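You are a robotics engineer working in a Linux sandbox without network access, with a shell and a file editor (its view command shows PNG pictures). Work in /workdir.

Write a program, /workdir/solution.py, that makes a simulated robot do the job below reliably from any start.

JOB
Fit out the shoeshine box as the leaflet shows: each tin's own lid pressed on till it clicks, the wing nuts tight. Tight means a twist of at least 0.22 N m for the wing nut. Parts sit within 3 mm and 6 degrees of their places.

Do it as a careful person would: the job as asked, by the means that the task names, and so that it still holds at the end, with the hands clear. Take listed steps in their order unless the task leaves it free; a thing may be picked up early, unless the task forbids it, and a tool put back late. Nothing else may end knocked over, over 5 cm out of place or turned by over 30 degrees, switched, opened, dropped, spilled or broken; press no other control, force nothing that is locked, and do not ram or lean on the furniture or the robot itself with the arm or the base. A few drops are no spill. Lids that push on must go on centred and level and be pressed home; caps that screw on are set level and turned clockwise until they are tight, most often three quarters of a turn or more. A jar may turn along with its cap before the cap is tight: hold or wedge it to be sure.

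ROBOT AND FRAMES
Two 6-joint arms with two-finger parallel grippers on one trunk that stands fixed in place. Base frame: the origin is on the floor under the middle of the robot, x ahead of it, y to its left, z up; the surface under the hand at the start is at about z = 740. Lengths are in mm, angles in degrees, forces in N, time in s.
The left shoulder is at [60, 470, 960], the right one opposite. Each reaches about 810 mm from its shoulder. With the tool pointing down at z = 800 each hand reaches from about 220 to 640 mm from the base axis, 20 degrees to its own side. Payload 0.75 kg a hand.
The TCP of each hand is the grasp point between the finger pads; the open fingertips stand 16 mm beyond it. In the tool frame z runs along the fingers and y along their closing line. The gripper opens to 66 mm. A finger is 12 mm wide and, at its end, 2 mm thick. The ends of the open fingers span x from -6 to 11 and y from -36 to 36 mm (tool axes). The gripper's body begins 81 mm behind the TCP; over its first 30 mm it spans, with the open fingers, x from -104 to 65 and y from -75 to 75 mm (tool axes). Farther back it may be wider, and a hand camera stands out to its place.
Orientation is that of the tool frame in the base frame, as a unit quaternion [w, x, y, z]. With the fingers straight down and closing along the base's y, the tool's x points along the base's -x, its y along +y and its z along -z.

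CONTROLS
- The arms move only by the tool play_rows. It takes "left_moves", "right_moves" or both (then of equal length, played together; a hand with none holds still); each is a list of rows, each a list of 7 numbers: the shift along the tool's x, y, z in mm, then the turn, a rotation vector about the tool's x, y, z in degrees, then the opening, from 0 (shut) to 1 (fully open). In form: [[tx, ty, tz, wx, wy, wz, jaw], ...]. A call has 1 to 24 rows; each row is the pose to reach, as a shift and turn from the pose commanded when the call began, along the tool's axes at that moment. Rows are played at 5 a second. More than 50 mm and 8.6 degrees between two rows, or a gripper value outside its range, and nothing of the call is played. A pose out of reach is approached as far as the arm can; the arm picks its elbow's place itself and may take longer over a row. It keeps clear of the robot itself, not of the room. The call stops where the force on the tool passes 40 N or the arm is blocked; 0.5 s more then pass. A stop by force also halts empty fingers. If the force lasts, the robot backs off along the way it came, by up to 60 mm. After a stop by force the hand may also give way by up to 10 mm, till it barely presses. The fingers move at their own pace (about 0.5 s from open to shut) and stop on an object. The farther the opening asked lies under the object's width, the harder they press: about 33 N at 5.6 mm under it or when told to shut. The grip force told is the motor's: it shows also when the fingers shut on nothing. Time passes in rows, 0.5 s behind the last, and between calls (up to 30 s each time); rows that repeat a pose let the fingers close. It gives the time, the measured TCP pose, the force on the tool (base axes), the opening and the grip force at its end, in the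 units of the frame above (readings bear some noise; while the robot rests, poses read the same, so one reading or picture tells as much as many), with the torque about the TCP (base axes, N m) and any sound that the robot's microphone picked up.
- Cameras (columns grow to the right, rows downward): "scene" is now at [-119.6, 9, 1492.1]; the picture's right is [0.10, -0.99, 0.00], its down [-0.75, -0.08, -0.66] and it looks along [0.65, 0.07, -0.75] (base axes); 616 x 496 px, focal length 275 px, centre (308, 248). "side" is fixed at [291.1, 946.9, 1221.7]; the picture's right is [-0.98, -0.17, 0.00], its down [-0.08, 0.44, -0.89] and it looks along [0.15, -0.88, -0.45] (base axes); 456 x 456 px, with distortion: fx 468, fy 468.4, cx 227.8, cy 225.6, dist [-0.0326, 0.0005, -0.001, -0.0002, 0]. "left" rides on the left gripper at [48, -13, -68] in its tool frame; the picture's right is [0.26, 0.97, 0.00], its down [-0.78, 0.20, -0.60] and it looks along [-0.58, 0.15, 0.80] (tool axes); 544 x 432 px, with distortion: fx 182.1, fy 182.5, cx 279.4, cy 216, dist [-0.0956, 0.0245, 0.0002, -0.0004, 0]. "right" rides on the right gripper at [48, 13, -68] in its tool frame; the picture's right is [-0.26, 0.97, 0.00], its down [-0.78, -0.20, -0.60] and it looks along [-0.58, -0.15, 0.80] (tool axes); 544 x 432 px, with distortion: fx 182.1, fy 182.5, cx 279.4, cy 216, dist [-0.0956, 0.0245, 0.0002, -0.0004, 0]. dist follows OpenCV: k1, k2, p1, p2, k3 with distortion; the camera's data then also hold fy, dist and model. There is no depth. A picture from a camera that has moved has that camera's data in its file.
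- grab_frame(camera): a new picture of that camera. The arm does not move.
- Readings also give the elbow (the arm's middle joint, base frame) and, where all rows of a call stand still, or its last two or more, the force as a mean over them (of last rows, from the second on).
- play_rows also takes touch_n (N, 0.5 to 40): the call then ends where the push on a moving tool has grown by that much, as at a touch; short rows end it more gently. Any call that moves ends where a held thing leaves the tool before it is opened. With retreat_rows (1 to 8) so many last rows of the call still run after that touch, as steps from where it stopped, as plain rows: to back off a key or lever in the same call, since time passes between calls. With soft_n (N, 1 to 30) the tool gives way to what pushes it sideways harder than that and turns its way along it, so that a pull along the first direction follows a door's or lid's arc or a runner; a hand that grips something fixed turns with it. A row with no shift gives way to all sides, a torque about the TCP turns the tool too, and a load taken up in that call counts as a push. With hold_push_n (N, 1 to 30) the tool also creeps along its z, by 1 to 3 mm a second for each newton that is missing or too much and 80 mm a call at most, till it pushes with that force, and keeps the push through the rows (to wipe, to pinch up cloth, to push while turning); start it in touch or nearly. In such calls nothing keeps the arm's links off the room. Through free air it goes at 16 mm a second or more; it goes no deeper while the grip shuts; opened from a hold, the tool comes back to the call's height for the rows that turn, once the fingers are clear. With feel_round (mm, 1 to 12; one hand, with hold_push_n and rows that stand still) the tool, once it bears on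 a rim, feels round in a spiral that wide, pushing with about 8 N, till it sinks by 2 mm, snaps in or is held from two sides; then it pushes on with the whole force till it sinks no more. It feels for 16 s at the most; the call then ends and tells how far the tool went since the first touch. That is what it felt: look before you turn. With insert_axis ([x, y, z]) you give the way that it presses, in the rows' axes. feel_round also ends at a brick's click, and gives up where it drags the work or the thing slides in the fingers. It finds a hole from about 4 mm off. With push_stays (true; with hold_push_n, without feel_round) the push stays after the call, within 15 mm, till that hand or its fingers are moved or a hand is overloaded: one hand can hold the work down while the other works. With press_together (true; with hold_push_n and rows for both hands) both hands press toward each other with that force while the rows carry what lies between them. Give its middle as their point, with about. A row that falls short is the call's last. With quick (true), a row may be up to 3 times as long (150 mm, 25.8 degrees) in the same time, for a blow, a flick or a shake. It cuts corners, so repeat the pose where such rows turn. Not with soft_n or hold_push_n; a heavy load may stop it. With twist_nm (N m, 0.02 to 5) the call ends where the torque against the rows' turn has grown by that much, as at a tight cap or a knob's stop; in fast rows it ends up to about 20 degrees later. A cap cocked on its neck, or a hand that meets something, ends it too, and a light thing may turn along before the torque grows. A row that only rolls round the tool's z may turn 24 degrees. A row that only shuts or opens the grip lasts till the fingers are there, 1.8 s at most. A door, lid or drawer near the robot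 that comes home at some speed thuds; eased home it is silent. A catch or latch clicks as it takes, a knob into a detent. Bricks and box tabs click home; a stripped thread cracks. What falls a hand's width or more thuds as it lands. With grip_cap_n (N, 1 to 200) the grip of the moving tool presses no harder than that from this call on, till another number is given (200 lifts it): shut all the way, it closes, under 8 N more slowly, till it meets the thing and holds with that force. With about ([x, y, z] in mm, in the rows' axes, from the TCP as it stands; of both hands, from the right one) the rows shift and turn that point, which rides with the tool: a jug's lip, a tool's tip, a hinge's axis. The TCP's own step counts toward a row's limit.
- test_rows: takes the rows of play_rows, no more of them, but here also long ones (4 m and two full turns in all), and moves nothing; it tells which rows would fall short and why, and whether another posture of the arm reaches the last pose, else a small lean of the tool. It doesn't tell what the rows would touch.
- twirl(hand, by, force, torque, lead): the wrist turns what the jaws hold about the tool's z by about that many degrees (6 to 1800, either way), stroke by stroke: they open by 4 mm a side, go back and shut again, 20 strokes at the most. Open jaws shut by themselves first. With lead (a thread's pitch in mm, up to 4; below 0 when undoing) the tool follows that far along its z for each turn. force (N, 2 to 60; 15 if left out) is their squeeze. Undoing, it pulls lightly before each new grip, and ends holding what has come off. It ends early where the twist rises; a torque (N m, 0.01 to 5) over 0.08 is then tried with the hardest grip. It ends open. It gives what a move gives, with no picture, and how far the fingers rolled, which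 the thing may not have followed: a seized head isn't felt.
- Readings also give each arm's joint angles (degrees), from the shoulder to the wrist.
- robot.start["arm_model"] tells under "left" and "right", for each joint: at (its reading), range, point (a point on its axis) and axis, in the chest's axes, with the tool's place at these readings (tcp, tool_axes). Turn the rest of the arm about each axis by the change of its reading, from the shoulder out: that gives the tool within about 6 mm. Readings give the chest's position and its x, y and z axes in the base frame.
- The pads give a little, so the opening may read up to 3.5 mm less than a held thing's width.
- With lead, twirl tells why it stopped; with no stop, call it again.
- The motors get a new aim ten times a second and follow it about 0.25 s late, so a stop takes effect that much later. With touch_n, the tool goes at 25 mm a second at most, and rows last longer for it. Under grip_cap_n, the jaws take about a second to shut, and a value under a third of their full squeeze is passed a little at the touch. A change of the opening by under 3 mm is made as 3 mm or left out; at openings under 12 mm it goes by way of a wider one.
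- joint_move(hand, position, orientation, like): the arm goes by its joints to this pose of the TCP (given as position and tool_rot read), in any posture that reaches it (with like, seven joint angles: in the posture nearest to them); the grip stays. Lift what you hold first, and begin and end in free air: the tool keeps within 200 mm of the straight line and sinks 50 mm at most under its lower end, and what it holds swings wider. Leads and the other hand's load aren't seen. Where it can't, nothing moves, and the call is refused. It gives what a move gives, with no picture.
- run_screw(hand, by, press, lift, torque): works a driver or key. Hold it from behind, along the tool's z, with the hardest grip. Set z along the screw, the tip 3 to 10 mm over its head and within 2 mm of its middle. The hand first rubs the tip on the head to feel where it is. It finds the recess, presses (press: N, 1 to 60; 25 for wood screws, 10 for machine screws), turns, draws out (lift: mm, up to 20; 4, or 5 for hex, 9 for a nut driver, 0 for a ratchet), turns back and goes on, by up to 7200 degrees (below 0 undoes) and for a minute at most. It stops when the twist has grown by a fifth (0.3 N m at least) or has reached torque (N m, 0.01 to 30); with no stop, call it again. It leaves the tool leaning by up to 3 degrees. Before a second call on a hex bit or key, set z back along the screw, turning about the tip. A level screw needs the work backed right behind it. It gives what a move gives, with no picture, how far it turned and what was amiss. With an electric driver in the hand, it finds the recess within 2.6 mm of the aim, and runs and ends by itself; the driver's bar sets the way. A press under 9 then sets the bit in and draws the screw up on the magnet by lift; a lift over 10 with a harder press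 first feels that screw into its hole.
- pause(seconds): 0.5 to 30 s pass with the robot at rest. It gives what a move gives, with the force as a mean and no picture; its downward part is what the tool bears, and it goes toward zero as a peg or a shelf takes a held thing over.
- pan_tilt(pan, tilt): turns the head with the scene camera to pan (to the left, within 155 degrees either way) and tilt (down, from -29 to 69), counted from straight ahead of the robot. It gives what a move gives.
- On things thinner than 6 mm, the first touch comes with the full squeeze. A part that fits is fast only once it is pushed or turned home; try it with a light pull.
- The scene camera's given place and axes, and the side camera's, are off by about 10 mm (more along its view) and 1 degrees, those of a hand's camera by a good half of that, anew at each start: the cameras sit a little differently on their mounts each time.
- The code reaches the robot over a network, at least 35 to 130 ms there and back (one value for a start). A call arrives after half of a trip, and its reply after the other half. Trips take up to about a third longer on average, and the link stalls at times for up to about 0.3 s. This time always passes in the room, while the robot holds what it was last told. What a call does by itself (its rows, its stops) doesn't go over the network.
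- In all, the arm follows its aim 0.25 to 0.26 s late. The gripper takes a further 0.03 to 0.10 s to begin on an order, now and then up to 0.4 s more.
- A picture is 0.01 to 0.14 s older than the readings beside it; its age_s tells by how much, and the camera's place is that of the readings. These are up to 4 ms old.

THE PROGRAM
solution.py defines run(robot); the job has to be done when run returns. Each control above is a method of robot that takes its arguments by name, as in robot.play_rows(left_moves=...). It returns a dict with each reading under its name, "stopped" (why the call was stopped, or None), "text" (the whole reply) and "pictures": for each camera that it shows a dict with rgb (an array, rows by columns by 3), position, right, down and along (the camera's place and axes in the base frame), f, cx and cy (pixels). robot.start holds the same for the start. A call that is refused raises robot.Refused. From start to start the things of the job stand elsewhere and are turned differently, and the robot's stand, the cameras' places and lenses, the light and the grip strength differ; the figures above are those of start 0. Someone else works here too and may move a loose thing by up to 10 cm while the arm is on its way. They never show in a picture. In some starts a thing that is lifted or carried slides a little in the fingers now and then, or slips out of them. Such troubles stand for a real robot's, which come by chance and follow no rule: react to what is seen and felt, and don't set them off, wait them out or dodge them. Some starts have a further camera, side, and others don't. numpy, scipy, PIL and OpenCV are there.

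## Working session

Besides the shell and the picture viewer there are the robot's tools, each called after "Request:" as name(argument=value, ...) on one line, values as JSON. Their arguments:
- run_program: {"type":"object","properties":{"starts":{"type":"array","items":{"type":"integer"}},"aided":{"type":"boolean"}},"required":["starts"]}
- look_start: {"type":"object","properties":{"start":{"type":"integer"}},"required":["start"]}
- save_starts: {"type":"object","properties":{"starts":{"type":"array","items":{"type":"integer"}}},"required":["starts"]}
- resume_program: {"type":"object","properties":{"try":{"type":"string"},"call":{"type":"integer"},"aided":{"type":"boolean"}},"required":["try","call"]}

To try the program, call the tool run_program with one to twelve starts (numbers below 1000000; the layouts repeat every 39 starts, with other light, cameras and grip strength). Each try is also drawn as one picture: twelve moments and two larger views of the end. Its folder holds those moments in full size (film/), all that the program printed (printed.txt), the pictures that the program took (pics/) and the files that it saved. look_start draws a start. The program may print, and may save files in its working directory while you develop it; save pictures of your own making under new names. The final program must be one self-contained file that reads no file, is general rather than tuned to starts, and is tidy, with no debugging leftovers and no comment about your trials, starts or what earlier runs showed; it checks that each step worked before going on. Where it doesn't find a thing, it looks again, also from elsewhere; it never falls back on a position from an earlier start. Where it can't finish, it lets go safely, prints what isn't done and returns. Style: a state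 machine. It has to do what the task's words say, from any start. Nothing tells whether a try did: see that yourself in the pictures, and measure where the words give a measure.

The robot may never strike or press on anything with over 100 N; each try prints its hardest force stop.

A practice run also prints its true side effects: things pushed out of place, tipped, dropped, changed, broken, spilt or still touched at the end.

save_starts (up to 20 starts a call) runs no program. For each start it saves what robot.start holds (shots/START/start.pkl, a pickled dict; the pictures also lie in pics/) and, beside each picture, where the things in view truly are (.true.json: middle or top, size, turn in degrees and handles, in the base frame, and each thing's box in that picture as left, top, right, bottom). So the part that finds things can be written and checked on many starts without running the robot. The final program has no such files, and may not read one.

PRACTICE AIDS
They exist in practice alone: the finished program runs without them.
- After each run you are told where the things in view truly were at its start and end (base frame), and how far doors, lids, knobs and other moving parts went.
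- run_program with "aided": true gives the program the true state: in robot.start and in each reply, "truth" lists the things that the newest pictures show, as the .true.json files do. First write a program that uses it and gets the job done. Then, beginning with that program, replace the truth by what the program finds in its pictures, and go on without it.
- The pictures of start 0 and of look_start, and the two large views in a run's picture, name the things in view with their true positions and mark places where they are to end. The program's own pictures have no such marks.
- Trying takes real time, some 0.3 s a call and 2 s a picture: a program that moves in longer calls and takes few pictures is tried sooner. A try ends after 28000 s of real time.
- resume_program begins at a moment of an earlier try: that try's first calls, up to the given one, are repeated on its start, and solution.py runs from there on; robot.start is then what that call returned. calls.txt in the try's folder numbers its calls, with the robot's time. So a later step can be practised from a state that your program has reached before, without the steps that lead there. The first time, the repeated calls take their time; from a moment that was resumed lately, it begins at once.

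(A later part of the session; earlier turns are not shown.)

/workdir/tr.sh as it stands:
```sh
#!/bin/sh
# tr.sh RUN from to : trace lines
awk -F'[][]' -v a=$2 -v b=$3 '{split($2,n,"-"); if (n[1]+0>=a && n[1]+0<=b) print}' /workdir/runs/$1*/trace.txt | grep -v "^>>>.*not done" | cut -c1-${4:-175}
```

```bash
cd /workdir && cat src/e_cell.py
```

```text
# ---------------------------------------------------------------- the arms, the things and looking at them

FULL_OPENING = 66.0
FLAT = 0.02
USUAL_SCORE = {"table": 0.84, "box": 0.8, "bar": 0.9, "rest": 0.85, "pad": 0.8, "long": 0.82, "short": 0.82,
               "rack": 0.64, "tin": 0.68, "lid": 0.76, "bottle": 0.68, "nut": 0.7}


class Thing:
    """A thing's pose: on the table, in a hand or in the box, whichever is its parent."""

    def __init__(self, cell, name, kind, colour=None):
        self.filter, self.name, self.kind, self.colour = cell.filter, name, kind, colour
        self.shape, self.parent, self.local, self.seated = SHAPES[kind], None, None, False
        self.part = self.filter.enrol(self, np.zeros(6))

    def correct(self, change):
        if self.local is not None:
            self.local = self.local @ step(change)

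    def put(self, parent, local, *deviations):
        self.parent, self.local = parent, local
        self.filter.fade(self.part, 0.0)
        self.loosen(*deviations)

    def loosen(self, *deviations):
        self.filter.loosen(self.part, *deviations)

    def hand_to(self, parent, *deviations):
        """Let the thing, as it lies, go along with another parent from now on."""
        self.put(parent, inv(parent.T) @ self.T if parent else self.T, *deviations)

    @contextlib.contextmanager
    def imagined(self, parent, local):
        """Let the thing be elsewhere for the sake of a plan."""
        real = self.parent, self.local
        self.parent, self.local = parent, local
        try:
            yield
        finally:
            self.parent, self.local = real

    @property
    def known(self):
        return self.local is not None and (self.parent is None or self.parent.known)

    @property
    def doubts(self):
        """How far it may have moved since it was last seen: as a rule, and after a knock or a slip."""
        if isinstance(self.parent, Arm):
            doubts = [(0.5, 0.2, 0.5, 0.3, 1.5, 0.3), (3, 0.5, 4, 1, 7, 1)]
        elif self.parent:
            doubts = [(0.2, 0.2, 0.2, 0.1, 0.1, 0.1)]
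        elif self.kind == "pad":
            doubts = [(0.3, 0.3, 0.5, 1, 0.5, 0.3), (5, 5, 3, 8, 3, 4)]
        else:
            yaw = min(15, 400 / self.shape.radius)
            doubts = [(0.3, 0.3, 0, 0, 0, 0.1), (6, 6, 0, 0, 0, yaw)] + [(22, 22, 0, 0, 0, 6)] * (self.kind == "box")
        return np.array(doubts) * vec(1, 1, 1, 1, 1, self.kind not in ROUND_KINDS)

    @property
    def T(self):
        return self.parent.T @ self.local if self.parent else self.local

    def frame(self):
        return (self.parent.frame() if self.parent else self.filter.origin()).then(self.local, self.part)


class Mount:
    """Where a camera truly sits in the frame that carries it."""

    def __init__(self, cell, local, *deviations):
        self.filter, self.nominal, self.deviations = cell.filter, local, deviations
        self.local, self.part = local, cell.filter.enrol(self, *deviations)

    def correct(self, change):
        self.local = self.local @ step(change)

    def forget(self):
        self.local = self.nominal
        self.filter.fade(self.part, 0.0)
        self.filter.loosen(self.part, *self.deviations)


class Arm:
    """One arm: the errors of its readings, the slack of its joints, and its moves."""

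    DRIFT = vec(0.05, 0.08, 0.08, 0.15, 0.15, 0.15)
    JITTER = vec(0.08, 0.09, 0.12, 0.2, 0.15, 0.2)
    STIFFNESS = vec(80, 270, 227, 40, 110, 9)
    known = True

    def __init__(self, cell, hand):
        self.cell, self.hand, self.filter = cell, hand, cell.filter
        start = cell.robot.start
        self.take_readings(start)
        self.opening = FULL_OPENING
        self.slack, self.doubt = self.dead_band(self.q)[0], np.ones(6)
        self.offsets, self.drift = np.zeros(6), np.zeros(6)
        self.part = self.filter.enrol(self, (0.8, 0.6, 0.7, 2.2, 1.9, 2.8), self.DRIFT)
        self.base = Mount(cell, pose(SHOULDER[hand]), (6, 3, 2, 0.3, 0.3, 0.01))
        self.camera_read, self.pictures = inv(self.read) @ View(start["pictures"][hand]).read, 1
        self.camera = Mount(cell, self.camera_read, (3.5, 3.5, 5.5, 0.4, 0.4, 0.4))

    def take_readings(self, reply):
        w, x, y, z = reply[self.hand + "_tool_rot"]
        self.locate(pose(reply[self.hand + "_position"], Rotation.from_quat([x, y, z, w]).as_matrix()))
        self.width = reply[self.hand + "_gripper_width"]
        self.force = vec(*reply[self.hand + "_wrist_force"])
        self.twist = float(self.read[:3, 2] @ reply[self.hand + "_wrist_torque"])

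    def take_camera_place(self, place):
        """A picture tells the camera's place, and with it the tool's, once more."""
        self.pictures += 1
        self.camera_read = blend(self.camera_read, inv(self.read) @ place, 1 / self.pictures)
        before = self.q
        self.locate(blend(self.read, place @ inv(self.camera_read), 0.5))
        self.slack += before - self.q

    def locate(self, read):
        self.read, self.q = read, joints_for(self.hand, read)

    def correct(self, change):
        self.offsets, self.drift = self.offsets + change[:6], self.drift + change[6:]

    def tool_at(self, q):
        """The tool's true pose when the joints read q."""
        return self.base.local @ pose(-SHOULDER[self.hand]) @ forward(self.hand, q + self.offsets + self.drift)

    @property
    def T(self):
        return self.tool_at(self.q)

    @property
    def held(self):
        return next((thing for thing in self.cell.things if thing.known and thing.parent is self), None)

    def frame(self, q=None):
        q = (self.q if q is None else q) + self.offsets + self.drift
        tool, slopes = forward(self.hand, q), jacobian(self.hand, q)
        frame = self.filter.origin().then(self.base.local, self.base.part).then(pose(-SHOULDER[self.hand]) @ tool)
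        frame.slope[:, self.part] += np.tile(np.vstack([tool[:3, :3].T @ slopes[:3], tool[:3, :3].T @ slopes[3:]]), 2)
        return frame

    def camera_frame(self, q):
        return self.frame(q).then(self.camera.local, self.camera.part)

    def joints(self, T):
        """The readings at which the tool truly has the pose T; None where the arm can't get there."""
        q = joints_for(self.hand, pose(SHOULDER[self.hand]) @ inv(self.base.local) @ T)
        if q is None:
            return None
        q = q - self.offsets - self.drift
        return q if (q > JOINT_LOW).all() and (q < JOINT_HIGH).all() else None

    def bodies(self, q=None, opening=None):
        """The shapes of fingers, hand, forearm and upper arm with their poses."""
        q = self.q if q is None else q
        tool, points = self.tool_at(q), arm_chain(self.hand, q + self.offsets)[1]
        opening = self.width if opening is None else opening
        return [(fingers_shape(round(max(opening, 0))), tool), (HAND_SHAPE, tool),
                (FOREARM_SHAPE, pointing(points[2], points[3])), (UPPER_ARM_SHAPE, pointing(points[1], points[2]))]

    def dead_band(self, q):
        """How far each joint's aim lies beyond it at rest: the middle of that range and half its width."""
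        tool = forward(self.hand, q)
        reach = norm((at(tool, (0, 0, -100)) - SHOULDER[self.hand])[:2]) / 100
        return vec(0, -0.2 * reach, -0.3, 0, -0.08, 0), vec(0.13, 0.16 * reach, 0.35, 0.12, 0.17, 0.12)

    def rows(self, path, opening):
        """Rows that take the joints along path: each joint is led by its slack, the way it has to go."""
        begin = inv(forward(self.hand, self.q + self.slack))
        middle, half = self.dead_band(self.q)
        here, slack, heading, rows = self.q.copy(), np.clip(self.slack, middle - half, middle + half), np.zeros(6), []
        for q, jaw in zip(path, np.broadcast_to(opening, len(path))):
            moving = np.abs(q - here) > 0.025
            middle, half = self.dead_band(q)
            heading[moving] = np.sign(q - here)[moving]
            slack[moving], here[moving] = (middle + heading * half)[moving], q[moving]
            rows.append(np.r_[unstep(begin @ forward(self.hand, here + slack)), jaw / FULL_OPENING].tolist())
        return rows, here + slack, heading

    def arrived(self, reply, aim=None, heading=None, free=False):
        """Take in the readings after a move. One through free air shows where the joints' aim really lies."""
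        before = self.q
        self.take_readings(reply)
        went, (middle, half) = self.q - before, self.dead_band(self.q)
        if aim is None:
            self.slack, self.doubt = middle, np.ones(6)
        else:
            self.slack, self.doubt = aim - self.q, self.doubt + (0.02 * norm(went)) ** 2 + 0.0005
        if free:
            moved = (went * heading > 0.06) | (np.abs(went) > 1.5)
            likely = np.where(moved, middle + heading * half, np.clip(self.slack, middle - half, middle + half))
            gain = self.doubt / (self.doubt + self.JITTER ** 2)
            self.slack += gain * (likely - self.slack)
            self.doubt *= 1 - gain * moved
        keep = math.exp(-norm(went) / 40 - 0.01)
        drift = slice(self.part.start + 6, self.part.stop)
        self.drift *= keep
        self.filter.fade(drift, keep)
        self.filter.loosen(drift, self.DRIFT * math.sqrt(1 - keep ** 2))

    def follow(self, path, opening=None, free=True, **options):
        return self.cell.play({self: (path, self.opening if opening is None else opening)}, free, **options)

    def line(self, T, pace=20.0, start=None):
        """Joint readings along the straight way to T, about pace mm apart; None where it leaves the reach."""
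        start = self.T if start is None else start
        way, twist = T[:3, 3] - start[:3, 3], rotvec(start[:3, :3].T @ T[:3, :3])
        count = max(1, math.ceil(norm(way) / pace), math.ceil(norm(twist) / min(5.5, pace)))
        path = [self.joints(pose(start[:3, 3] + way * share, start[:3, :3] @ turn(twist * share)))
                for share in np.arange(1, count + 1) / count]
        return None if any(q is None for q in path) else path

    def go(self, T, pace=20.0, opening=None, free=True, **options):
        path = self.line(T, pace)
        if path is None:
            raise Trouble(f"the {self.hand} arm can't reach there")
        return self.follow(path, opening, free, **options)

    def settle(self, T, within=0.4):
        """Move to T and correct what the soft joints leave over."""
        for _ in range(5):
            off = self.T[:3, 3] - T[:3, 3]
            if norm(off[:2]) < within and abs(off[2]) < 1 + within and norm(rotvec(inv(T) @ self.T)) < 0.7 * within:
                return
            self.go(T, 4)

    def roll(self, angle, pace, **options):
        """Turn the wrist alone; clockwise, seen along the fingers, counts up."""
        shares = np.linspace(0, 1, 1 + math.ceil(abs(angle) / pace))[1:]
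        return self.follow([self.q + vec(0, 0, 0, 0, 0, SIDE[self.hand] * angle * share) for share in shares], **options)

    def bearing(self, q, force):
        """The joints' aim at which the tool, held back at the readings q, presses with this force."""
        return q + np.degrees(jacobian(self.hand, q)[:3].T @ force * 0.18 / math.pi / self.STIFFNESS)

    def grip(self, *openings):
        """Stand still, without pushing, while the fingers go to these openings in turn."""
        return self.follow([self.q] * len(openings), openings, False)


def pointing(start, end):
    z = unit(end - start)
    x = unit(np.cross(z, EY + 0.01 * EX))
    return pose(start, np.column_stack([x, np.cross(z, x), z]))


class Trouble(Exception):
    """A step did not go as planned."""


class Cell:
    """The robot and everything that is known about the things before it."""

    def __init__(self, robot):
        self.robot, self.filter = robot, Filter()
        self.arms = {hand: Arm(self, hand) for hand in SIDE}
        self.head = Mount(self, np.eye(4), (7, 7, 15, 0.9, 0.9, 0.9))
        self.things, self.sounds = [], []

    def add(self, name, kind, colour=None):
        self.things.append(Thing(self, name, kind, colour))
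        return self.things[-1]

    def first(self, kind):
        return next(thing for thing in self.things if thing.kind == kind)

    def play(self, moves, free=True, **options):
        """Play equally long paths on one or both arms; moves maps an arm to its path and opening."""
        length = len(next(iter(moves.values()))[0])
        for first in range(0, length, 24):
            plans = {arm: arm.rows(path[first:first + 24], opening) for arm, (path, opening) in moves.items()}
            reply = self.robot.play_rows(**{arm.hand + "_moves": plan[0] for arm, plan in plans.items()}, **options)
            self.sounds += [reply["heard"]] if reply.get("heard") else []
            for arm, (_, aim, heading) in plans.items():
                arm.opening = float(np.ravel(moves[arm][1])[-1])
                if reply["stopped"] or "hold_push_n" in options:
                    arm.arrived(reply)
                else:
                    arm.arrived(reply, aim, heading, free)
            if reply["stopped"]:
                break
        return reply

    def picture(self, arm=None):
        """A new picture from a hand's camera or the head's, with a function that gives the camera's frame."""
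        name = arm.hand if arm else "scene"
        view = View(self.robot.grab_frame(camera=name)["pictures"][name])
        view.arm = arm
        if arm:
            arm.take_camera_place(view.read)
            view.frame = functools.partial(arm.camera_frame, arm.q)
        else:
            view.frame = lambda: self.filter.origin().then(view.read).then(self.head.local, self.head.part)
        view.postures = {other: (other.q, other.width) for other in self.arms.values()}
        return view

    def screens(self, view, but=()):
        """All that may hide something in a view, in the camera's frame."""
        back, found = inv(view.frame().T), []
        for arm, posture in view.postures.items():
            bodies = [(shape, back @ T, 0.7 if arm is view.arm else 6.0) for shape, T in arm.bodies(*posture)]
            found += bodies[:1] if arm is view.arm else bodies
        found.append((TRUNK_SHAPE, back, 3.0))
        found += [(DECK_SHAPE, back @ t.T, 0.3) for t in self.things if t.kind == "box" and t.known and t not in but]
        return found + [(t.shape, back @ t.T, 0.3) for t in self.things if t.known and t not in but]

    def measure(self, view, thing, take=True, doubts=(np.zeros(6),)):
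        """Fit a thing in a view, allowing that it moved by one of the doubts, and take the fit in if it is good.

        Gives the fit, or None if too little of the thing shows.
        """
        frame, usual = thing.frame().seen_from(view.frame()), USUAL_SCORE.get(thing.kind, 0.75)
        best, screens = None, self.screens(view, [thing])
        for doubt in doubts:
            fit = fit_shape(view, thing.shape, frame.T, self.filter.spread(frame) + variances(doubt), screens, usual)
            if fit and fit.amount >= 5 and (best is None or fit.score > best.score + 0.07):
                best, fit.doubt, fit.good = fit, doubt, fit.score > 0.78 * usual
            if best and best.score > 0.95 * usual:
                break
        if take and best and best.good:
            self.take_in(view, thing, best)
        return best

    def take_in(self, view, thing, fit):
        floor = variances([0.08 + norm(at(fit.T, thing.shape.middle)) / 1500] * 3, [0.06] * 3)
        thing.loosen(fit.doubt)
        self.filter.observe(lambda: thing.frame().seen_from(view.frame()), fit, floor)

    def measure_fingers(self, view):
        """Find the camera's place on its mount from the fingers in its picture."""
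        def predict():
            return view.arm.frame().seen_from(view.frame())
        frame = predict()
        fit = fit_shape(view, finger_edges(view.arm.width), frame.T, self.filter.spread(frame), good=0.78)
        if fit and fit.score > 0.66:
            self.filter.observe(predict, fit, variances([0.35] * 3, [0.15] * 3))
        return fit

    def look(self, arm, *things):
        """Follow some things up in a new picture. Gives the view and those of the things that show well."""
        view = self.picture(arm)
        return view, [t for t in things if (fit := self.measure(view, t, doubts=t.doubts)) and fit.good]
```

```bash
cd /workdir && cat src/f_plan.py; cat src/z_dev.py exp/dbg.py exp/full.py
```

```text
# ---------------------------------------------------------------- choosing grasps and ways

PINCH = vec(2.4, 0, 14)
SHUT = 0.0
HAND_MARGIN, ARM_MARGIN, TRAVEL_MARGIN = 2.0, 15.0, 14.0


def leaning(heading, lean):
    """The tool pointing down, then swung by lean about its closing line toward the heading."""
    return rz(heading) @ ry(-lean) @ DOWN


class Grasp:
    """A pose of the tool in a thing's frame, with the thing's width there and the openings to come and go."""

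    def __init__(self, tool, width, play, cost=0.0):
        self.tool, self.width, self.cost = tool, width, cost
        self.wide, self.loose = min(FULL_OPENING, width + play), min(FULL_OPENING, width + 3)


def lifted(tool, height):
    """The tool drawn back upward, square to its closing line."""
    return shifted(tool, height * unit(EZ - tool[:3, 1] * tool[2, 1]))


def pinches(point, width, play, cost=0.0, most=45, rise=0.0, cant=0.0):
    """Grasps at a point of an upright thing, with the tool swung about its closing line by up to most."""
    return [Grasp(pose(point + EZ * rise * abs(lean), rx(cant) @ leaning(0, lean)) @ pose(-PINCH), width, play,
                  cost + (min(abs(lean), 50) / 22) ** 2) for lean in range(-most, most + 1, 5)]


GRASPS = {
    "long": [grasp for x in (0, -25, 25) for grasp in pinches((x, 0, 23), 4, 14, cost=abs(x) / 15)],
    "short": [grasp for x in (-20, 20) for grasp in pinches((x, 0, 23), 4, 14)],
    "tin": pinches((0, 0, 18), 54.4, 12),
    "lid": pinches((0, 0, 4.2), 57.6, 12, rise=0.04),
    "bottle": pinches((0, 0, 70), 28, 20, most=60),
    "dauber": pinches((0, 0, 64), 21, 24, most=60),
    "bar": pinches((0, 0, 6.5), 54, 12),
    "nut": pinches((0, 0, 4), 16.5, 14, rise=0.055),
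    "pad": [grasp for x in (0, -25, 25, -45, 45)
            for z, cant, cost in ((17, 0, 0), (19.5, 0, 1), (17, -7, 3), (17, 7, 3), (14, -14, 6), (14, 14, 6))
            for grasp in pinches((x, 0, z), 56, 10, cost + (x / 22) ** 2, cant=cant)],
}
TWINS = {kind: [flat(0, 0, 0, yaw) for yaw in range(0, 360, 5 if kind in ROUND_KINDS else 180)] for kind in GRASPS}
Stance = collections.namedtuple("Stance", "cost twin tool drop", defaults=[0])
Plan = collections.namedtuple("Plan", "cost arm grasp pick place goal")


class Goal:
    """Where a thing is to go: a pose on the table or in another thing, and the heights it may be let go from."""

    def __init__(self, parent, local, drops=(0,), grasps=None):
        self.parent, self.local, self.drops, self.grasps = parent, local, drops, grasps

    @property
    def T(self):
        return self.parent.T @ self.local if self.parent else self.local


def strain(q):
    """How awkward a posture is: near the end of the reach, of a joint's range, or with a straight wrist."""
    short = vec(58 - q[2], 35 - q[4], q[4] - 105, abs(q[5]) - 135, abs(q[3]) - 70) / vec(9, 10, 6, 14, 20)
    return float((np.maximum(short, 0) ** 2).sum())


class Planner:
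    """Finds grasps and ways on which an arm and its load touch nothing."""

    def __init__(self, cell):
        self.cell = cell

    def obstacles(self, arm, but=()):
        found = [(t.shape, t.T, 0.0) for t in self.cell.things if t.known and t.parent is not arm and t not in but]
        for other in self.cell.arms.values():
            if other is not arm:
                found += [(shape, T, 8.0) for shape, T in other.bodies()]
        return found + [(TRUNK_SHAPE, np.eye(4), 10.0)]

    @staticmethod
    def clearance(arm, q, opening, obstacles, enough, load=None):
        """The least gap, up to enough, between the arm at the readings q and the table or an obstacle."""
        bodies = [body + (margin,) for body, margin in zip(arm.bodies(q, opening), (0, HAND_MARGIN, ARM_MARGIN))]
        if load:
            bodies.append((load.shape, bodies[0][1] @ load.local, 0))
        for shape, T, margin in bodies:
            enough = min(enough, (shape.points @ T[2, :3]).min() + T[2, 3] - TABLE_Z - margin + 2 * (margin == 0))
            for other, place, more in obstacles:
                if enough < 0:
                    return enough
                enough = gap_between(shape, T, other, place, enough + margin + more) - margin - more
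        return enough

    @staticmethod
    def stances(arm, grasp, place, twins):
        """The twins of a thing at place with which the arm reaches a grasp and above it, the easiest first."""
        found = []
        for twin in twins:
            tool = place @ twin @ grasp.tool
            q = arm.joints(tool) if tool[2, 2] < -0.4 else None
            above = None if q is None else arm.joints(raised(tool, 60 if tool[2, 3] < TABLE_Z + 140 else 30))
            if above is not None and abs(above - q).max() < 60:
                found.append(Stance(max(strain(q), strain(above)), twin, tool))
        return sorted(found, key=lambda stance: stance.cost)

    def best_stance(self, arm, stances, opening, obstacles, bound, wanted, drops=(0,)):
        """Of some stances the cheapest under bound, counting gaps under wanted and the height to let go from."""
        best = None
        for stance in stances:
            for drop in drops:
                cost, q = stance.cost + 0.6 * (drop - drops[0]), arm.joints(raised(stance.tool, drop))
                if cost >= bound or q is None:
                    break
                gap = self.clearance(arm, q, opening, obstacles, wanted)
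                cost += 8 * (1 - gap / wanted) ** 2
                if gap > 0.3 and cost < bound:
                    bound, best = cost, Stance(cost, stance.twin, stance.tool, drop)
                if gap < -0.6 * (drops[-1] - drop) - 3:
                    break
        return best

    def placing(self, arm, thing, grasp, goal, bound=25.0):
        """The best stance to let a thing go at a goal."""
        stances = self.stances(arm, grasp, goal.T, TWINS["tin" if thing.kind == "nut" else thing.kind]) if bound > 0 else []
        return self.best_stance(arm, stances, grasp.loose, self.obstacles(arm, [thing]), bound, 3.0, goal.drops)

    def choose(self, arm, thing, goal=None, bound=25.0):
        """The best way to take a thing and bring it to a goal, or None."""
        obstacles, best = self.obstacles(arm, [thing]), None
        for grasp in sorted(goal and goal.grasps or GRASPS[thing.kind], key=lambda g: g.cost):
            if thing.parent and thing.kind in ("tin", "lid"):
                grasp = Grasp(grasp.tool, grasp.width, 5, grasp.cost)
            picks = self.stances(arm, grasp, thing.T, TWINS[thing.kind]) if grasp.cost < bound else []
            if not picks:
                continue
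            cost, place = grasp.cost, None
            if goal is not None:
                place = self.placing(arm, thing, grasp, goal, bound - cost - picks[0].cost)
                if place is None:
                    continue
                cost += place.cost
            pick = self.best_stance(arm, picks, grasp.wide, obstacles, bound - cost, 4.0)
            if pick is not None:
                bound = cost + pick.cost
                best = Plan(bound, arm, grasp, pick, place, goal)
        return best

    def poke(self, arm, thing, point):
        """The best stance for the shut fingertips on a point of a thing, or None."""
        obstacles, best, bound = self.obstacles(arm, [thing] + [t for t in self.cell.things if t.kind == "tin"]), None, 25.0
        for lean in sorted(range(-35, 36, 5), key=abs):
            tip = vec(2.4 - 5 * np.sign(lean), 0, 16)
            grasp = Grasp(pose(point, leaning(0, lean)) @ pose(-tip), SHUT, 0, (lean / 15) ** 2)
            stances = [stance._replace(cost=stance.cost + grasp.cost)
                       for stance in self.stances(arm, grasp, thing.T, TWINS["tin"][::2])]
            best = self.best_stance(arm, stances, SHUT, obstacles, bound, 5.0) or best
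            bound = best.cost if best else bound
        return best

    def sweep(self, arm, start, end):
        """Joint readings from start to end, so close that each step fits in a row."""
        poses = [arm.tool_at(start + (end - start) * share) for share in np.linspace(0, 1, 9)]
        steps = [unstep(inv(a) @ b) for a, b in zip(poses, poses[1:])]
        count = math.ceil(8 * max(max(norm(d[:3]) / 32, norm(d[3:]) / 5.8) for d in steps) + 1e-6)
        return [start + (end - start) * (k + 1) / count for k in range(count)]

    def way(self, arm, T, opening, room=TRAVEL_MARGIN):
        """A free path to the tool pose T: up as far as needed, across, and down. None if there is none."""
        obstacles, load, ends = self.obstacles(arm), arm.held, (arm.T, T)
        gaps = [self.clearance(arm, q, opening, obstacles, room, load) for q in (arm.q, arm.joints(T))]

        def free(q):
            here = arm.tool_at(q)
            margin = min(room, *(gap - 2 + room / 120 * norm(unstep(inv(end) @ here) * vec(1, 1, 1, 2, 2, 2))
                                 for gap, end in zip(gaps, ends)))
            return self.clearance(arm, q, opening, obstacles, margin + 1, load) > margin

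        def leg(end, height, freedom):
            rise = max(0.0, height - end[2, 3])
            inward = unit((SHOULDER[arm.hand] - end[:3, 3]) * vec(1, 1, 0))
            bend = raised(end, min(rise, RANDOM.uniform(10, 70) if freedom else 999))
            aside = freedom * (inward * RANDOM.uniform(0, 120) + vec(*RANDOM.normal(0, 25, 2), 0))
            swing = freedom * (np.cross(EZ, inward) * RANDOM.uniform(0, 20) + EZ * RANDOM.normal(0, 15))
            top = pose(end[:3, 3] + EZ * rise + aside, turn(swing) @ end[:3, :3])
            parts = [arm.line(bend, 24, end) if rise else [], arm.line(top, 24, bend) if freedom else []]
            if None not in parts and all(free(q) for q in (parts[0] + parts[1])[::-1]):
                return [arm.joints(end)] + parts[0] + parts[1]
            return None

        for freedom, tries in ((0, 1), (0.5, 4), (1, 8)):
            for height in np.repeat(np.arange(min(end[2, 3] for end in ends), TABLE_Z + 360, 25), tries):
                up = leg(ends[0], height, freedom * RANDOM.integers(2))
                down = up and leg(ends[1], height, freedom * RANDOM.integers(2))
                across = down and self.sweep(arm, arm.q if len(up) == 1 else up[-1], down[-1])
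                if across and all(free(across[k]) for k in RANDOM.permutation(len(across))):
                    return up[1:] + across + down[-2::-1]
        return self.way(arm, T, opening, room / 2) if room > 5 else None

    def travel(self, arm, T, opening=None):
        opening = arm.opening if opening is None else opening
        path = None if arm.joints(T) is None else self.way(arm, T, max(opening, arm.width))
        if path is None:
            raise Trouble(f"the {arm.hand} arm has no free way")
        reply = arm.follow(path, opening)
        if reply["stopped"]:
            raise Trouble(f"the {arm.hand} arm was stopped on its way")


# ================================================================ DEV ONLY
import pickle, time, traceback, os, glob, sys
LOG = []
np.set_printoptions(precision=2, suppress=True, linewidth=200)
def _strip(o):
    o = dict(o)
    if 'pictures' in o: o['pictures'] = {k: {a: b for a, b in v.items() if a != 'rgb'} for k, v in o['pictures'].items() if k != 'side'}
    return o
class Rec:
    def __init__(s, r):
        s._r = r; s.start = dict(r.start); s.Refused = r.Refused; LOG.append(('start', {}, _strip(r.start))); s.seen = {}; s.last_truth = []; s.clock = 0; s.note(r.start)
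    def note(s, o):
        if o.get('truth'): s.last_truth = o['truth']
        if 'clock' in o: s.clock = o['clock']
    def __getattr__(s, n):
        f = getattr(s._r, n)
        def g(**k):
            o = f(**k); LOG.append((n, k, _strip(o))); s.note(o)
            extra = [l for l in o['text'].split('\n') if l and not l.startswith(('clock', 'left_', 'right_', 'chest', 'head pan', 'left joints allow', 'right joints allow', 'taken', 'stops so far'))]
            if o.get('stopped') or extra: say('   !!', n, o.get('stopped'), extra)
            return o
        return g
BASE = [0]
TRACE = []
def note(*a):
    if not TRACE: TRACE.append(open('trace.txt', 'w'))
    _print(*a, file=TRACE[0], flush=True)
_print = print
def print(*a, **k):
    _print('[%d]' % (BASE[0] + len(LOG) - 1), *a, **k); note('>>>', *a)
def say(*a): note('[%d]' % (BASE[0] + len(LOG) - 1), *a)
class _P(pickle.Pickler):
    def persistent_id(s, o):
        if o is Stance or o is Plan or o is Haul or o is Landing: return 'class ' + o.__name__
        if isinstance(o, State): return 'state ' + o.name
        if isinstance(o, Rec): return 'robot'
        if isinstance(o, type) and globals().get(o.__name__) is o and o.__module__ == __name__: return 'class ' + o.__name__
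        if isinstance(o, Shape):
            for k, v in SHAPES.items():
                if v is o: return 'shape ' + k
class _U(pickle.Unpickler):
    def persistent_load(s, i):
        return s.robot if i == 'robot' else State[i[6:]] if i.startswith('state') else globals()[i[6:]] if i.startswith('class') else SHAPES[i[6:]]
def keep(state, label=''):
    n = BASE[0] + len(LOG) - 1
    with open('ck_%04d.pkl' % n, 'wb') as f: _P(f).dump(state)
    if label: say('checkpoint', label)
def restore(robot, tryname, n):
    BASE[0] = n
    u = _U(open('/workdir/runs/%s/ck_%04d.pkl' % (tryname, n), 'rb')); u.robot = robot
    return u.load()
def run(robot):
    t = time.time(); c = time.process_time()
    try: main(Rec(robot))
    except BaseException: traceback.print_exc(file=sys.stdout)
    finally:
        print('calls', len(LOG), 'real %.0f cpu %.0f' % (time.time() - t, time.process_time() - c))
        pickle.dump(LOG, open('log.pkl', 'wb')); pickle.dump((BASE[0], ITEMS), open('items.pkl', 'wb'))
def kind_of(n):
    for w in ('box', 'long', 'short', 'lid', 'tin', 'bottle', 'dauber', 'bar', 'pad', 'nut'):
        if w in n: return w
def tpose(t): return flat(t['centre'][0], t['centre'][1], t['foot_top_z'][0], t['yaw'])
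ITEMS = []
_measure = Cell.measure
def _logged(self, view, thing, *a, **k):
    fr = thing.frame().seen_from(view.frame())
    item = dict(call=view.call, name=thing.name, kind=thing.kind, T0=fr.T, spread=self.filter.spread(fr), cam=view.frame().T, held=isinstance(thing.parent, Arm),
                arm=view.arm and (view.arm.width, inv(view.frame().T) @ view.arm.T), others=[(t.kind, inv(view.frame().T) @ t.T) for t in self.things if t.known and t is not thing])
    f = _measure(self, view, thing, *a, **k)
    item.update(T=f and f.T, score=f and f.score); ITEMS.append(item)
    return f
Cell.measure = _logged
_picture = Cell.picture
def _numbered(self, *a, **k):
    v = _picture(self, *a, **k); v.call = BASE[0] + len(LOG) - 1; return v
Cell.picture = _numbered
def fs(f): return '-' if f is None else '%.2f/%.0f%s'%(f.score,f.amount,'W' if f.doubt[0]>1 else '')
def f1(v): return '('+' '.join('%.1f'%x for x in v)+')'
JOB=[None]
def true_of(job,thing):
    """truth of the thing: relative to box when in it"""
    R=job.cell.robot; c=at(thing.T,thing.shape.middle)
    ts=[t for t in R.last_truth if kind_of(t['name'])==thing.kind and (thing.colour is None or thing.colour in t['name'])]
    if not ts: return ''
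    t=min(ts,key=lambda t:norm(vec(*t['centre'])-c)); b=[t for t in R.last_truth if 'box' in t['name']]
    if b and thing.parent is not None: return 'true in box %s tilt %s'%(f1(at(inv(tpose(b[0])),vec(*t['centre'][:2],t['foot_top_z'][0]))),t['tilt'])
    return 'true %s yaw %s tilt %s'%(t['centre'],t['yaw'],t['tilt'])
_advance=Job.advance
def _adv(self):
    JOB[0]=self; s=self.state; t=time.process_time()
    if s.name in('PLAN','INSERT','CHECK','MOVE_BOX','RECOVER'): keep(self)
    n=BASE[0]+len(LOG)-1; r=_advance(self); x=''
    if s.name=='PLAN' and r.name=='APPROACH':
        p=self.leg; x='%s at %s -> %s %s cost %.1f lean %.0f drop %s'%(self.thing.name,f1(self.thing.T[:3,3]),'box' if p.goal.parent else f1(p.goal.T[:3,3]),p.arm.hand,p.cost,180-tilt_of(p.grasp.tool),p.place.drop)
    if r.name=='MOVE_BOX': x='%s %.0f -> %s %.0f pull %d'%(f1(self.box.T[:2,3]),yaw_of(self.box.T),f1(self.haul.goal[:2,3]),yaw_of(self.haul.goal),len(self.haul.pull))
    if s.name=='MOVE_BOX' and self.box.known: x='%s %.1f %s'%(f1(self.box.T[:2,3]),yaw_of(self.box.T),true_of(self,self.box))
    if s.name in('SURVEY','LOOK_OVER','SEARCH'): x='missing %s'%[t.name for t in self.things if not t.known]*any(not t.known for t in self.things)
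    if s.name in('INSERT','SET_DOWN','PRESS','SCREW','NUDGE') and self.thing.known: x='%s %s'%(f1(self.misfit(self.task)) if self.task.thing else f1(self.thing.T[:3,3]),true_of(self,self.thing))
    note('== [%d-%d] t%.0f cpu%.0f %s -> %s %s'%(n,BASE[0]+len(LOG)-1,self.cell.robot.clock,time.process_time()-t,s.name,r.name,x))
    return r
Job.advance=_adv
_m2=Cell.measure
FITS=[]
def _m3(self,view,thing,*a,**k):
    f=_m2(self,view,thing,*a,**k); FITS.append((thing,f)); return f
Cell.measure=_m3
_look=Cell.look
def _lk(self,arm,*things):
    del FITS[:]; before=things[-1].local; r=_look(self,arm,*things); th=things[-1]; j=JOB[0]; x=''
    if j and th.parent and j.leg and th is j.thing and j.leg.goal.parent:
        o=inv(j.leg.goal.T)@th.T
        if norm(o[:2,3])<20: x='seat %s tilt %.1f'%(f1(o[:3,3]),tilt_of(o))
    say('  look',' '.join(t.kind+' '+fs(f) for t,f in FITS),'d',f1(unstep(inv(before)@th.local)),x,'w%.1f'%arm.width if arm else '')
    return r
Cell.look=_lk
_ver=Hands.verify
def _vf(self,arm,th,b):
    del FITS[:]; r=_ver(self,arm,th,b); say('  verify',th.kind,[fs(f) for t,f in FITS],'d',f1(unstep(inv(b)@th.local))); return r
Hands.verify=_vf
_find_all=Finder.find_all
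def _fa(self,things,views,near=None):
    miss=[t for t in things if not t.known]; _find_all(self,things,views,near)
    if miss and JOB[0] and JOB[0].state.name!='SURVEY': say('  refind',[(t.name,t.known and f1(t.T[:2,3])) for t in miss])
Finder.find_all=_fa
_tighten=Hands.tighten
def _tg(self,arm,idle):
    t0,q0=arm.twist,arm.q[5]; r=_tighten(self,arm,idle); say('  tighten idle %.2f from %.2f to %.2f in %.0f deg'%(idle,t0,arm.twist,arm.q[5]-q0),r); return r
Hands.tighten=_tg
def upgrade(job):
    job.cell.sounds=getattr(job.cell,'sounds',[])
    for t in job.tasks:
        for k,v in dict(seat=t.goal.local,nudges=0,presses=0,first_sound=0).items():
            if not hasattr(t,k): setattr(t,k,v)
    return job
def main(robot): Job(robot).run()
```

```bash
cd /workdir && cat src/h_layout.py; ./tr.sh 033_start36 370 440
```

```text
# ---------------------------------------------------------------- where the box and the parts are to go

FIXED_KINDS = ("table", "leaflet", "rack", "rest")
BOX_HALF = vec(153, 86)
STUD_HOLD, STUD_GRASP = vec(2.4, 0, 11), Grasp(None, 5.8, 0)
NUT_REACH, HAUL_REACH, RELAY_COST = 562.0, 735.0, 5.0
Landing = collections.namedtuple("Landing", "cost T blockers")
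Haul = collections.namedtuple("Haul", "near far pull goal")


def reach(arm, point):
    return norm((point - SHOULDER[arm.hand])[:2])


def footprint(thing):
    """Points on a thing's edges, as far as they are low enough to be in the box's way."""
    points = at(thing.T, thing.shape.probes)
    return points[points[:, 2] < TABLE_Z + STUD_Z]


def box_gap(T, points, end_margin=0.0):
    """How far points are from the box standing at T, seen from above."""
    over = abs(at(inv(T), points)[:, :2]) - BOX_HALF - vec(end_margin, 0)
    return float(np.linalg.norm(np.maximum(over, 0), axis=1).min())


def between(A, B, pace):
    """Poses after A up to B, about pace mm or a quarter as many degrees apart."""
    way, twist = B[:3, 3] - A[:3, 3], rotvec(A[:3, :3].T @ B[:3, :3])
    count = math.ceil(max(norm(way), 4 * norm(twist)) / pace + 1e-6)
    return [pose(A[:3, 3] + way * k / count, A[:3, :3] @ turn(twist * k / count)) for k in range(1, count + 1)]


class Layout:
    """Decides where the box is to stand, how it gets there, and by which hands and stops a part goes."""

    def __init__(self, cell, planner):
        self.cell, self.planner, self.arms = cell, planner, list(cell.arms.values())
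        self.box, self.bar = cell.first("box"), cell.first("bar")

    def standing(self):
        """What stands or lies on the table beside the box."""
        return [t for t in self.cell.things if t.known and not t.parent and t.kind not in ("table", "box")]

    def stud_ends(self, T):
        """For each arm the x, in the frame of the box at T, of the stud on its side."""
        return {arm: -SIDE[arm.hand] * STUD_X * np.sign(T[1, 0]) for arm in self.arms}

    def landings(self):
        """Poses for the box in which both hands reach into it and work its nuts from above, the best first."""
        across = 90 if abs(wrap(yaw_of(self.box.T) - 90)) < 55 else -90
        places = [flat(x, y, TABLE_Z, across + swing) for x in range(420, 520, 10) for y in range(-60, 90, 10)
                  for swing in range(-20, 26, 5)]
        shorts = [t for t in self.standing() if t.kind == "short"]
        prints, found = {thing: footprint(thing) for thing in self.standing()}, []
        for T in [self.box.T] + places:
            reaches = [reach(arm, at(T, (x, 0, 0))) for arm, x in self.stud_ends(T).items()]
            if max(reaches) > NUT_REACH + 6 * (T is self.box.T):
                continue
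            cost = sum((max(0.0, r - 510) / 30) ** 2 for r in reaches) + (wrap(yaw_of(T) - 90, 180) / 15) ** 2
            cost += ((T[1, 3] - 5) / 50) ** 2 + (max(0.0, T[0, 3] - 440) / (25 if across > 0 else 45)) ** 2
            if len(shorts) == 2:
                arm = min(self.arms, key=lambda arm: reach(arm, shorts[0].T[:3, 3]))
                wrist = at(T, (-CROSS_X * np.sign(self.stud_ends(T)[arm]), 150 * np.sign(T[1, 0]), 0))
                cost += min(14.0, (max(0.0, reach(arm, wrist) - 545) / 16) ** 2)
            blockers = []
            for thing, points in prints.items():
                gap = box_gap(T, points, 8 * (thing.kind in ROUND_KINDS))
                if thing.kind in FIXED_KINDS or thing.kind in ("long", "short"):
                    cost += 99 * (gap < 10) + (thing.kind == "long") * (max(0.0, 90 - gap) / 14) ** 2
                elif thing is self.bar:
                    blockers += [thing] * (gap < 12 or box_gap(T, at(thing.T, corners((-25, 25), (-27, 27), [0]))) < 31)
                elif gap < 24:
                    blockers.append(thing)
            cost += 3.0 * (T is not self.box.T) + sum({"bar": 5.0, "pad": 8.0}.get(t.kind, 1.5) for t in blockers)
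            if cost < 60:
                found.append(Landing(cost, T, blockers))
        return sorted(found, key=lambda landing: landing.cost)

    @staticmethod
    def stud_tool(arm, T, x, lean):
        """The tool's pose when it pinches the stud at x of the box at T, pointing away from its shoulder."""
        away = T[:3, :3].T @ (at(T, (x, 0, 0)) - SHOULDER[arm.hand])
        return T @ pose((x, 0, 135), leaning(math.degrees(math.atan2(away[1], away[0])), lean)) @ pose(-STUD_HOLD)

    def stud_path(self, arm, x, poses, leans):
        """Readings that keep a hand on a stud through these poses of the box; None if it can't."""
        path = [arm.joints(self.stud_tool(arm, T, x, lean)) for T, lean in zip(poses, leans)]
        return None if any(q is None for q in path) else path

    def stud_leans(self, arm, x, poses, firsts=range(0, 65, 5)):
        """How a hand on a stud is to lean through these poses of the box, as steadily as it can."""
        best, least = None, math.inf
        for first, last in itertools.product(firsts, range(0, 65, 5)):
            cost, leans = ((first - last) / 8) ** 2 + (first / 30) ** 2, np.linspace(first, last, len(poses))
            above = [raised(poses[0], 40)] if len(firsts) > 1 else [poses[0]]
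            path = cost < least and self.stud_path(arm, x, above + poses, np.r_[first, leans])
            if path and cost + max(map(strain, path)) < least:
                best, least = leans, cost + max(map(strain, path))
        if best is None:
            raise Trouble(f"the {arm.hand} hand can't follow the box")
        return best

    def touched(self, poses, margin):
        """The things that the box would come too near in these poses."""
        return [t for t in self.standing() if any(gap_between(self.box.shape, T, t.shape, t.T, margin) < margin for T in poses)]

    def haul(self, goal):
        """The box's way to goal. If its far stud is out of reach, its near end is lifted and drawn in first."""
        start, ends = self.box.T, self.stud_ends(goal)
        near, far = sorted(self.arms, key=lambda arm: at(start, (ends[arm], 0, 0))[0])
        inward = start[:3, 0] * np.sign(ends[near])
        draw = next(d for d in range(0, 400, 10) if reach(far, at(start, (ends[far], 0, 0)) + inward * d) < HAUL_REACH
                    or at(start, (ends[near], 0, 0))[0] + inward[0] * d < 250)
        pull, heel = [start], pose((BOX_HALF[0] * np.sign(ends[far]), 0, 0))
        for tilt in (5, 8, 11, 14) if draw else ():
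            tipped = start @ heel @ pose(R=ry(tilt * np.sign(ends[far]))) @ inv(heel)
            pull = [start] + between(start, tipped, 8) + between(tipped, shifted(tipped, inward * draw), 12)
            if not self.touched(pull[len(pull) // 3:], 7):
                break
        return Haul((near, ends[near]), (far, ends[far]), pull, goal)

    def carry(self, start, goal):
        """The box's poses from start to goal, lifted no higher than it takes to clear what is in between."""
        for lift in (10, 32, 55, 85, 115):
            up = flat(*start[:2, 3], max(TABLE_Z + lift, start[2, 3]), yaw_of(start))
            across = between(up, raised(goal, lift), 12)
            if not self.touched(across, 9):
                break
        down = between(across[-1], raised(goal, 8), 10) + between(raised(goal, 8), goal, 3)
        return between(start, up, 6) + across + down

    def spots(self, thing, keep_out):
        """Free places (x, y, z, yaw) on the table with their costs, outside the box's poses keep_out."""
        length, width = thing.shape.high[:2]
        radius = width if thing.kind in ("bar", "pad") else length
        yaws = range(0, 180, 10) if radius < length else [0]
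        spots = np.array(list(itertools.product(range(260, 720, 15), range(-570, 571, 15), [TABLE_Z], yaws)))
        along = np.linspace(radius - length, length - radius, 1 + int((length - radius) / 15))[:, None, None]
        points = spots[:, :3] + along * np.column_stack([np.cos(np.radians(spots[:, 3])), np.sin(np.radians(spots[:, 3])), 0 * spots[:, 3]])
        gaps = np.where((abs(at(inv(self.cell.first("table").T), points)[..., :2]) < TABLE_HALF - radius - 8).all(2), 60.0, 0)
        for shape, T in [(t.shape, t.T) for t in self.standing() if t is not thing] + [(self.box.shape, T) for T in keep_out]:
            over = abs(at(inv(T), points) - shape.middle)[..., :2] - (shape.high - shape.middle)[:2]
            gaps = np.minimum(gaps, np.linalg.norm(np.maximum(over, 0), axis=2) - radius - 14 * (shape is self.box.shape))
        free = gaps.min(0) > 16
        return spots[free], ((60 - gaps.min(0)[free]) / 25) ** 2

    @staticmethod
    def few(spots, costs, count):
        """Goals at the cheapest few of some places, well apart."""
        chosen = []
        for spot in spots[np.argsort(costs)[:2000]]:
            if len(chosen) < count and all(norm(spot - other) > 40 for other in chosen):
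                chosen.append(spot)
        return [Goal(None, flat(*spot)) for spot in chosen]

    @staticmethod
    def stretch(arm, spots, origin=None):
        """The cost of places far out in an arm's reach, or too near for a hand that leans to reach origin."""
        far = np.linalg.norm(spots[:, :2] - SHOULDER[arm.hand][:2], axis=1)
        least = 300 if origin is None or reach(arm, origin) < 650 else reach(arm, origin) - 110
        return (np.maximum(far - 540, 0) / 50) ** 2 + (np.maximum(least - far, 0) / 30) ** 2

    def direct(self, thing, goal, bound=25.0):
        plans = [self.planner.choose(arm, thing, goal, bound) for arm in self.arms]
        return min(filter(None, plans), key=lambda plan: plan.cost, default=None)

    def aside(self, thing, keep_out):
        """A plan to set a thing down where it is out of the way, or None."""
        spots, costs = self.spots(thing, keep_out)
        costs = costs + np.linalg.norm(spots[:, :3] - thing.T[:3, 3], axis=1) / 120
        plans = []
        for arm in self.arms:
            if self.planner.choose(arm, thing):
                for goal in self.few(spots, costs + self.stretch(arm, spots, thing.T[:3, 3]), 6):
                    plans.append(self.planner.choose(arm, thing, goal))
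                    if plans[-1] and plans[-1].cost < 4:
                        break
        return min(filter(None, plans), key=lambda plan: plan.cost, default=None)

    def put_away(self, arm, thing, grasp, origin):
        """A plan to get rid of the held thing: back where it came from, or onto a free spot. None if there is none."""
        goals = [origin]
        if thing.kind not in ("long", "short"):
            spots, costs = self.spots(thing, [self.box.T] * self.box.known)
            costs += np.linalg.norm(spots[:, :2] - origin.T[:2, 3], axis=1) / 120
            goals = self.few(spots, costs + self.stretch(arm, spots), 12) + goals
        held = Grasp(inv(thing.local), grasp.width, 0)
        return next((Plan(place.cost, arm, grasp, None, place, goal) for goal in goals
                     if (place := self.planner.placing(arm, thing, held, goal))), None)

    def stops(self, thing, giver, taker):
        """Places where one hand may leave a thing for another, or for itself to take it anew."""
        if thing.kind == "short":
            taken = [t.T for t in self.cell.things if t.kind == "short" and t.parent is self.box]
            slots = [Goal(self.box, flat(x, 0, DECK_Z, 90)) for x in (-CROSS_X, CROSS_X)]
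            return [slot for slot in slots if all(norm((slot.T - T)[:3, 3]) > 30 for T in taken)]
        if thing.kind in ("long", "bar"):
            return []
        spots, costs = self.spots(thing, [self.box.T])
        if self.bar.known and (thing.kind == "nut" or not self.bar.parent and thing.kind in ("tin", "lid", "bottle")):
            on_bar = at(self.bar.T, [(x, 0, BAR_HEIGHT) for x in (-100, -70, -20, 0, 20, 70, 100)])
            spots, costs = np.vstack([spots, np.pad(on_bar, ((0, 0), (0, 1)))]), np.r_[costs, np.ones(len(on_bar))]
        return self.few(spots, costs + self.stretch(giver, spots, thing.T[:3, 3]) + self.stretch(taker, spots), 5)

    def route(self, thing, goal):
        """The plan for a thing's next leg: straight to its goal, or to a stop if that makes both ends much easier."""
        best = self.direct(thing, goal)
        least = best.cost if best else 40.0
        if least < RELAY_COST + (10 if thing.kind == "short" else 1):
            return best
        picks = {arm: self.planner.choose(arm, thing) for arm in self.arms}
        places = {arm: min((grasp.cost + stance.cost for grasp in goal.grasps or GRASPS[thing.kind]
                            if (stance := self.planner.placing(arm, thing, grasp, goal, least - RELAY_COST - grasp.cost))),
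                           default=math.inf) for arm in self.arms}
        pairs = [(picks[giver].cost + places[taker] + RELAY_COST, giver, taker)
                 for giver in self.arms for taker in self.arms if picks[giver]]
        for floor, giver, taker in sorted(pairs, key=lambda pair: pair[0]):
            for stop in self.stops(thing, giver, taker) if floor < least - 1 else ():
                first = floor < least - 2 and self.planner.choose(giver, thing, stop, least - RELAY_COST - places[taker])
                if first:
                    with thing.imagined(None, stop.T @ first.place.twin):
                        second = self.planner.choose(taker, thing, goal, least - RELAY_COST - first.cost)
                    if second:
                        best, least = first, first.cost + second.cost + RELAY_COST
        return best
[376]    !! play_rows None ['the left tool went since the first touch: [-1.6, 1.7, -0.3]']
[377]   look box 0.76/201 bottle 0.58/57 d (0.1 0.4 0.3 0.3 0.1 -0.0) seat (0.4 -0.1 4.8) tilt 1.8 w25.9
[379]   look box 0.76/208W bottle 0.67/56W d (1.1 0.3 2.1 0.2 -1.3 0.0) seat (-2.0 -0.7 6.8) tilt 0.8 w25.9
[386]    !! play_rows None ['the left tool went since the first touch: [-1.4, 0.1, -0.4]']
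[387]   look box 0.74/209 bottle 0.67/54 d (0.4 -0.1 -0.3 -0.1 -0.3 -0.0) seat (-0.1 -1.4 6.6) tilt 0.4 w25.9
[389]   look box 0.73/197 bottle 0.62/54 d (0.1 -0.2 -0.1 -0.2 -0.1 -0.0) seat (-1.2 -1.5 6.7) tilt 0.7 w25.9
[396]    !! play_rows None ['the left tool went since the first touch: [1.3, 1.4, -0.2]']
[397]   look box 0.74/198 bottle 0.60/54 d (0.5 0.1 0.1 0.1 -0.3 -0.0) seat (-0.1 0.8 6.4) tilt 0.2 w25.9
== [398-399] t647 cpu0 RECOVER -> LOOK_OVER 
== [399-402] t653 cpu0 LOOK_OVER -> PLAN 
== [402-402] t653 cpu0 PLAN -> INSERT 
[405]   look box 0.76/346 bottle 0.65/56 d (-0.4 0.0 -0.6 -0.1 0.3 -0.0) seat (-1.3 4.8 45.5) tilt 0.4 w25.9
[407]   look box 0.75/330 bottle 0.67/59 d (-0.2 0.0 -0.3 0.1 0.2 -0.0) seat (-1.1 0.2 17.4) tilt 0.3 w25.9
[409]   look box 0.75/325 bottle 0.70/59 d (0.1 -0.0 0.3 -0.0 -0.1 -0.0) seat (-0.2 -0.5 10.1) tilt 0.2 w25.9
[416]    !! play_rows None ['the left tool went since the first touch: [-0.2, 2.9, -0.1]']
[417]   look box 0.75/302 bottle 0.66/56 d (-0.2 -0.1 -0.6 -0.1 0.2 -0.0) seat (-1.7 1.2 5.0) tilt 1.3 w25.9
[419]   look box 0.74/300 bottle 0.65/56 d (0.0 -0.0 0.1 -0.0 -0.0 -0.0) seat (-2.1 -1.3 5.0) tilt 0.4 w25.9
[426]    !! play_rows None ['the left tool went since the first touch: [4.9, 6.7, 0.5]']
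[427]   look box 0.78/328W bottle 0.64/53 d (1.3 0.1 0.4 0.1 -1.0 -0.0) seat (-1.8 2.5 5.9) tilt 1.5 w25.9
[429]   look box 0.78/338 bottle 0.72/53 d (0.8 -0.0 0.4 -0.0 -0.7 -0.0) seat (-1.9 1.9 7.1) tilt 2.4 w25.9
[436]    !! play_rows None ['the left tool went since the first touch: [-0.8, 0.6, 0.0]']
[437]   look box 0.79/313W bottle 0.69/53 d (0.1 -0.1 -0.1 -0.0 -0.2 -0.0) seat (0.2 -0.7 5.4) tilt 0.8 w25.9
== [402-438] t741 cpu4 INSERT -> RECOVER (464.8 110.4 750.9) true in box (-95.8 36.4 5.0) tilt 2
== [438-439] t742 cpu0 RECOVER -> LOOK_OVER 
== [439-442] t751 cpu0 LOOK_OVER -> PLAN 
```

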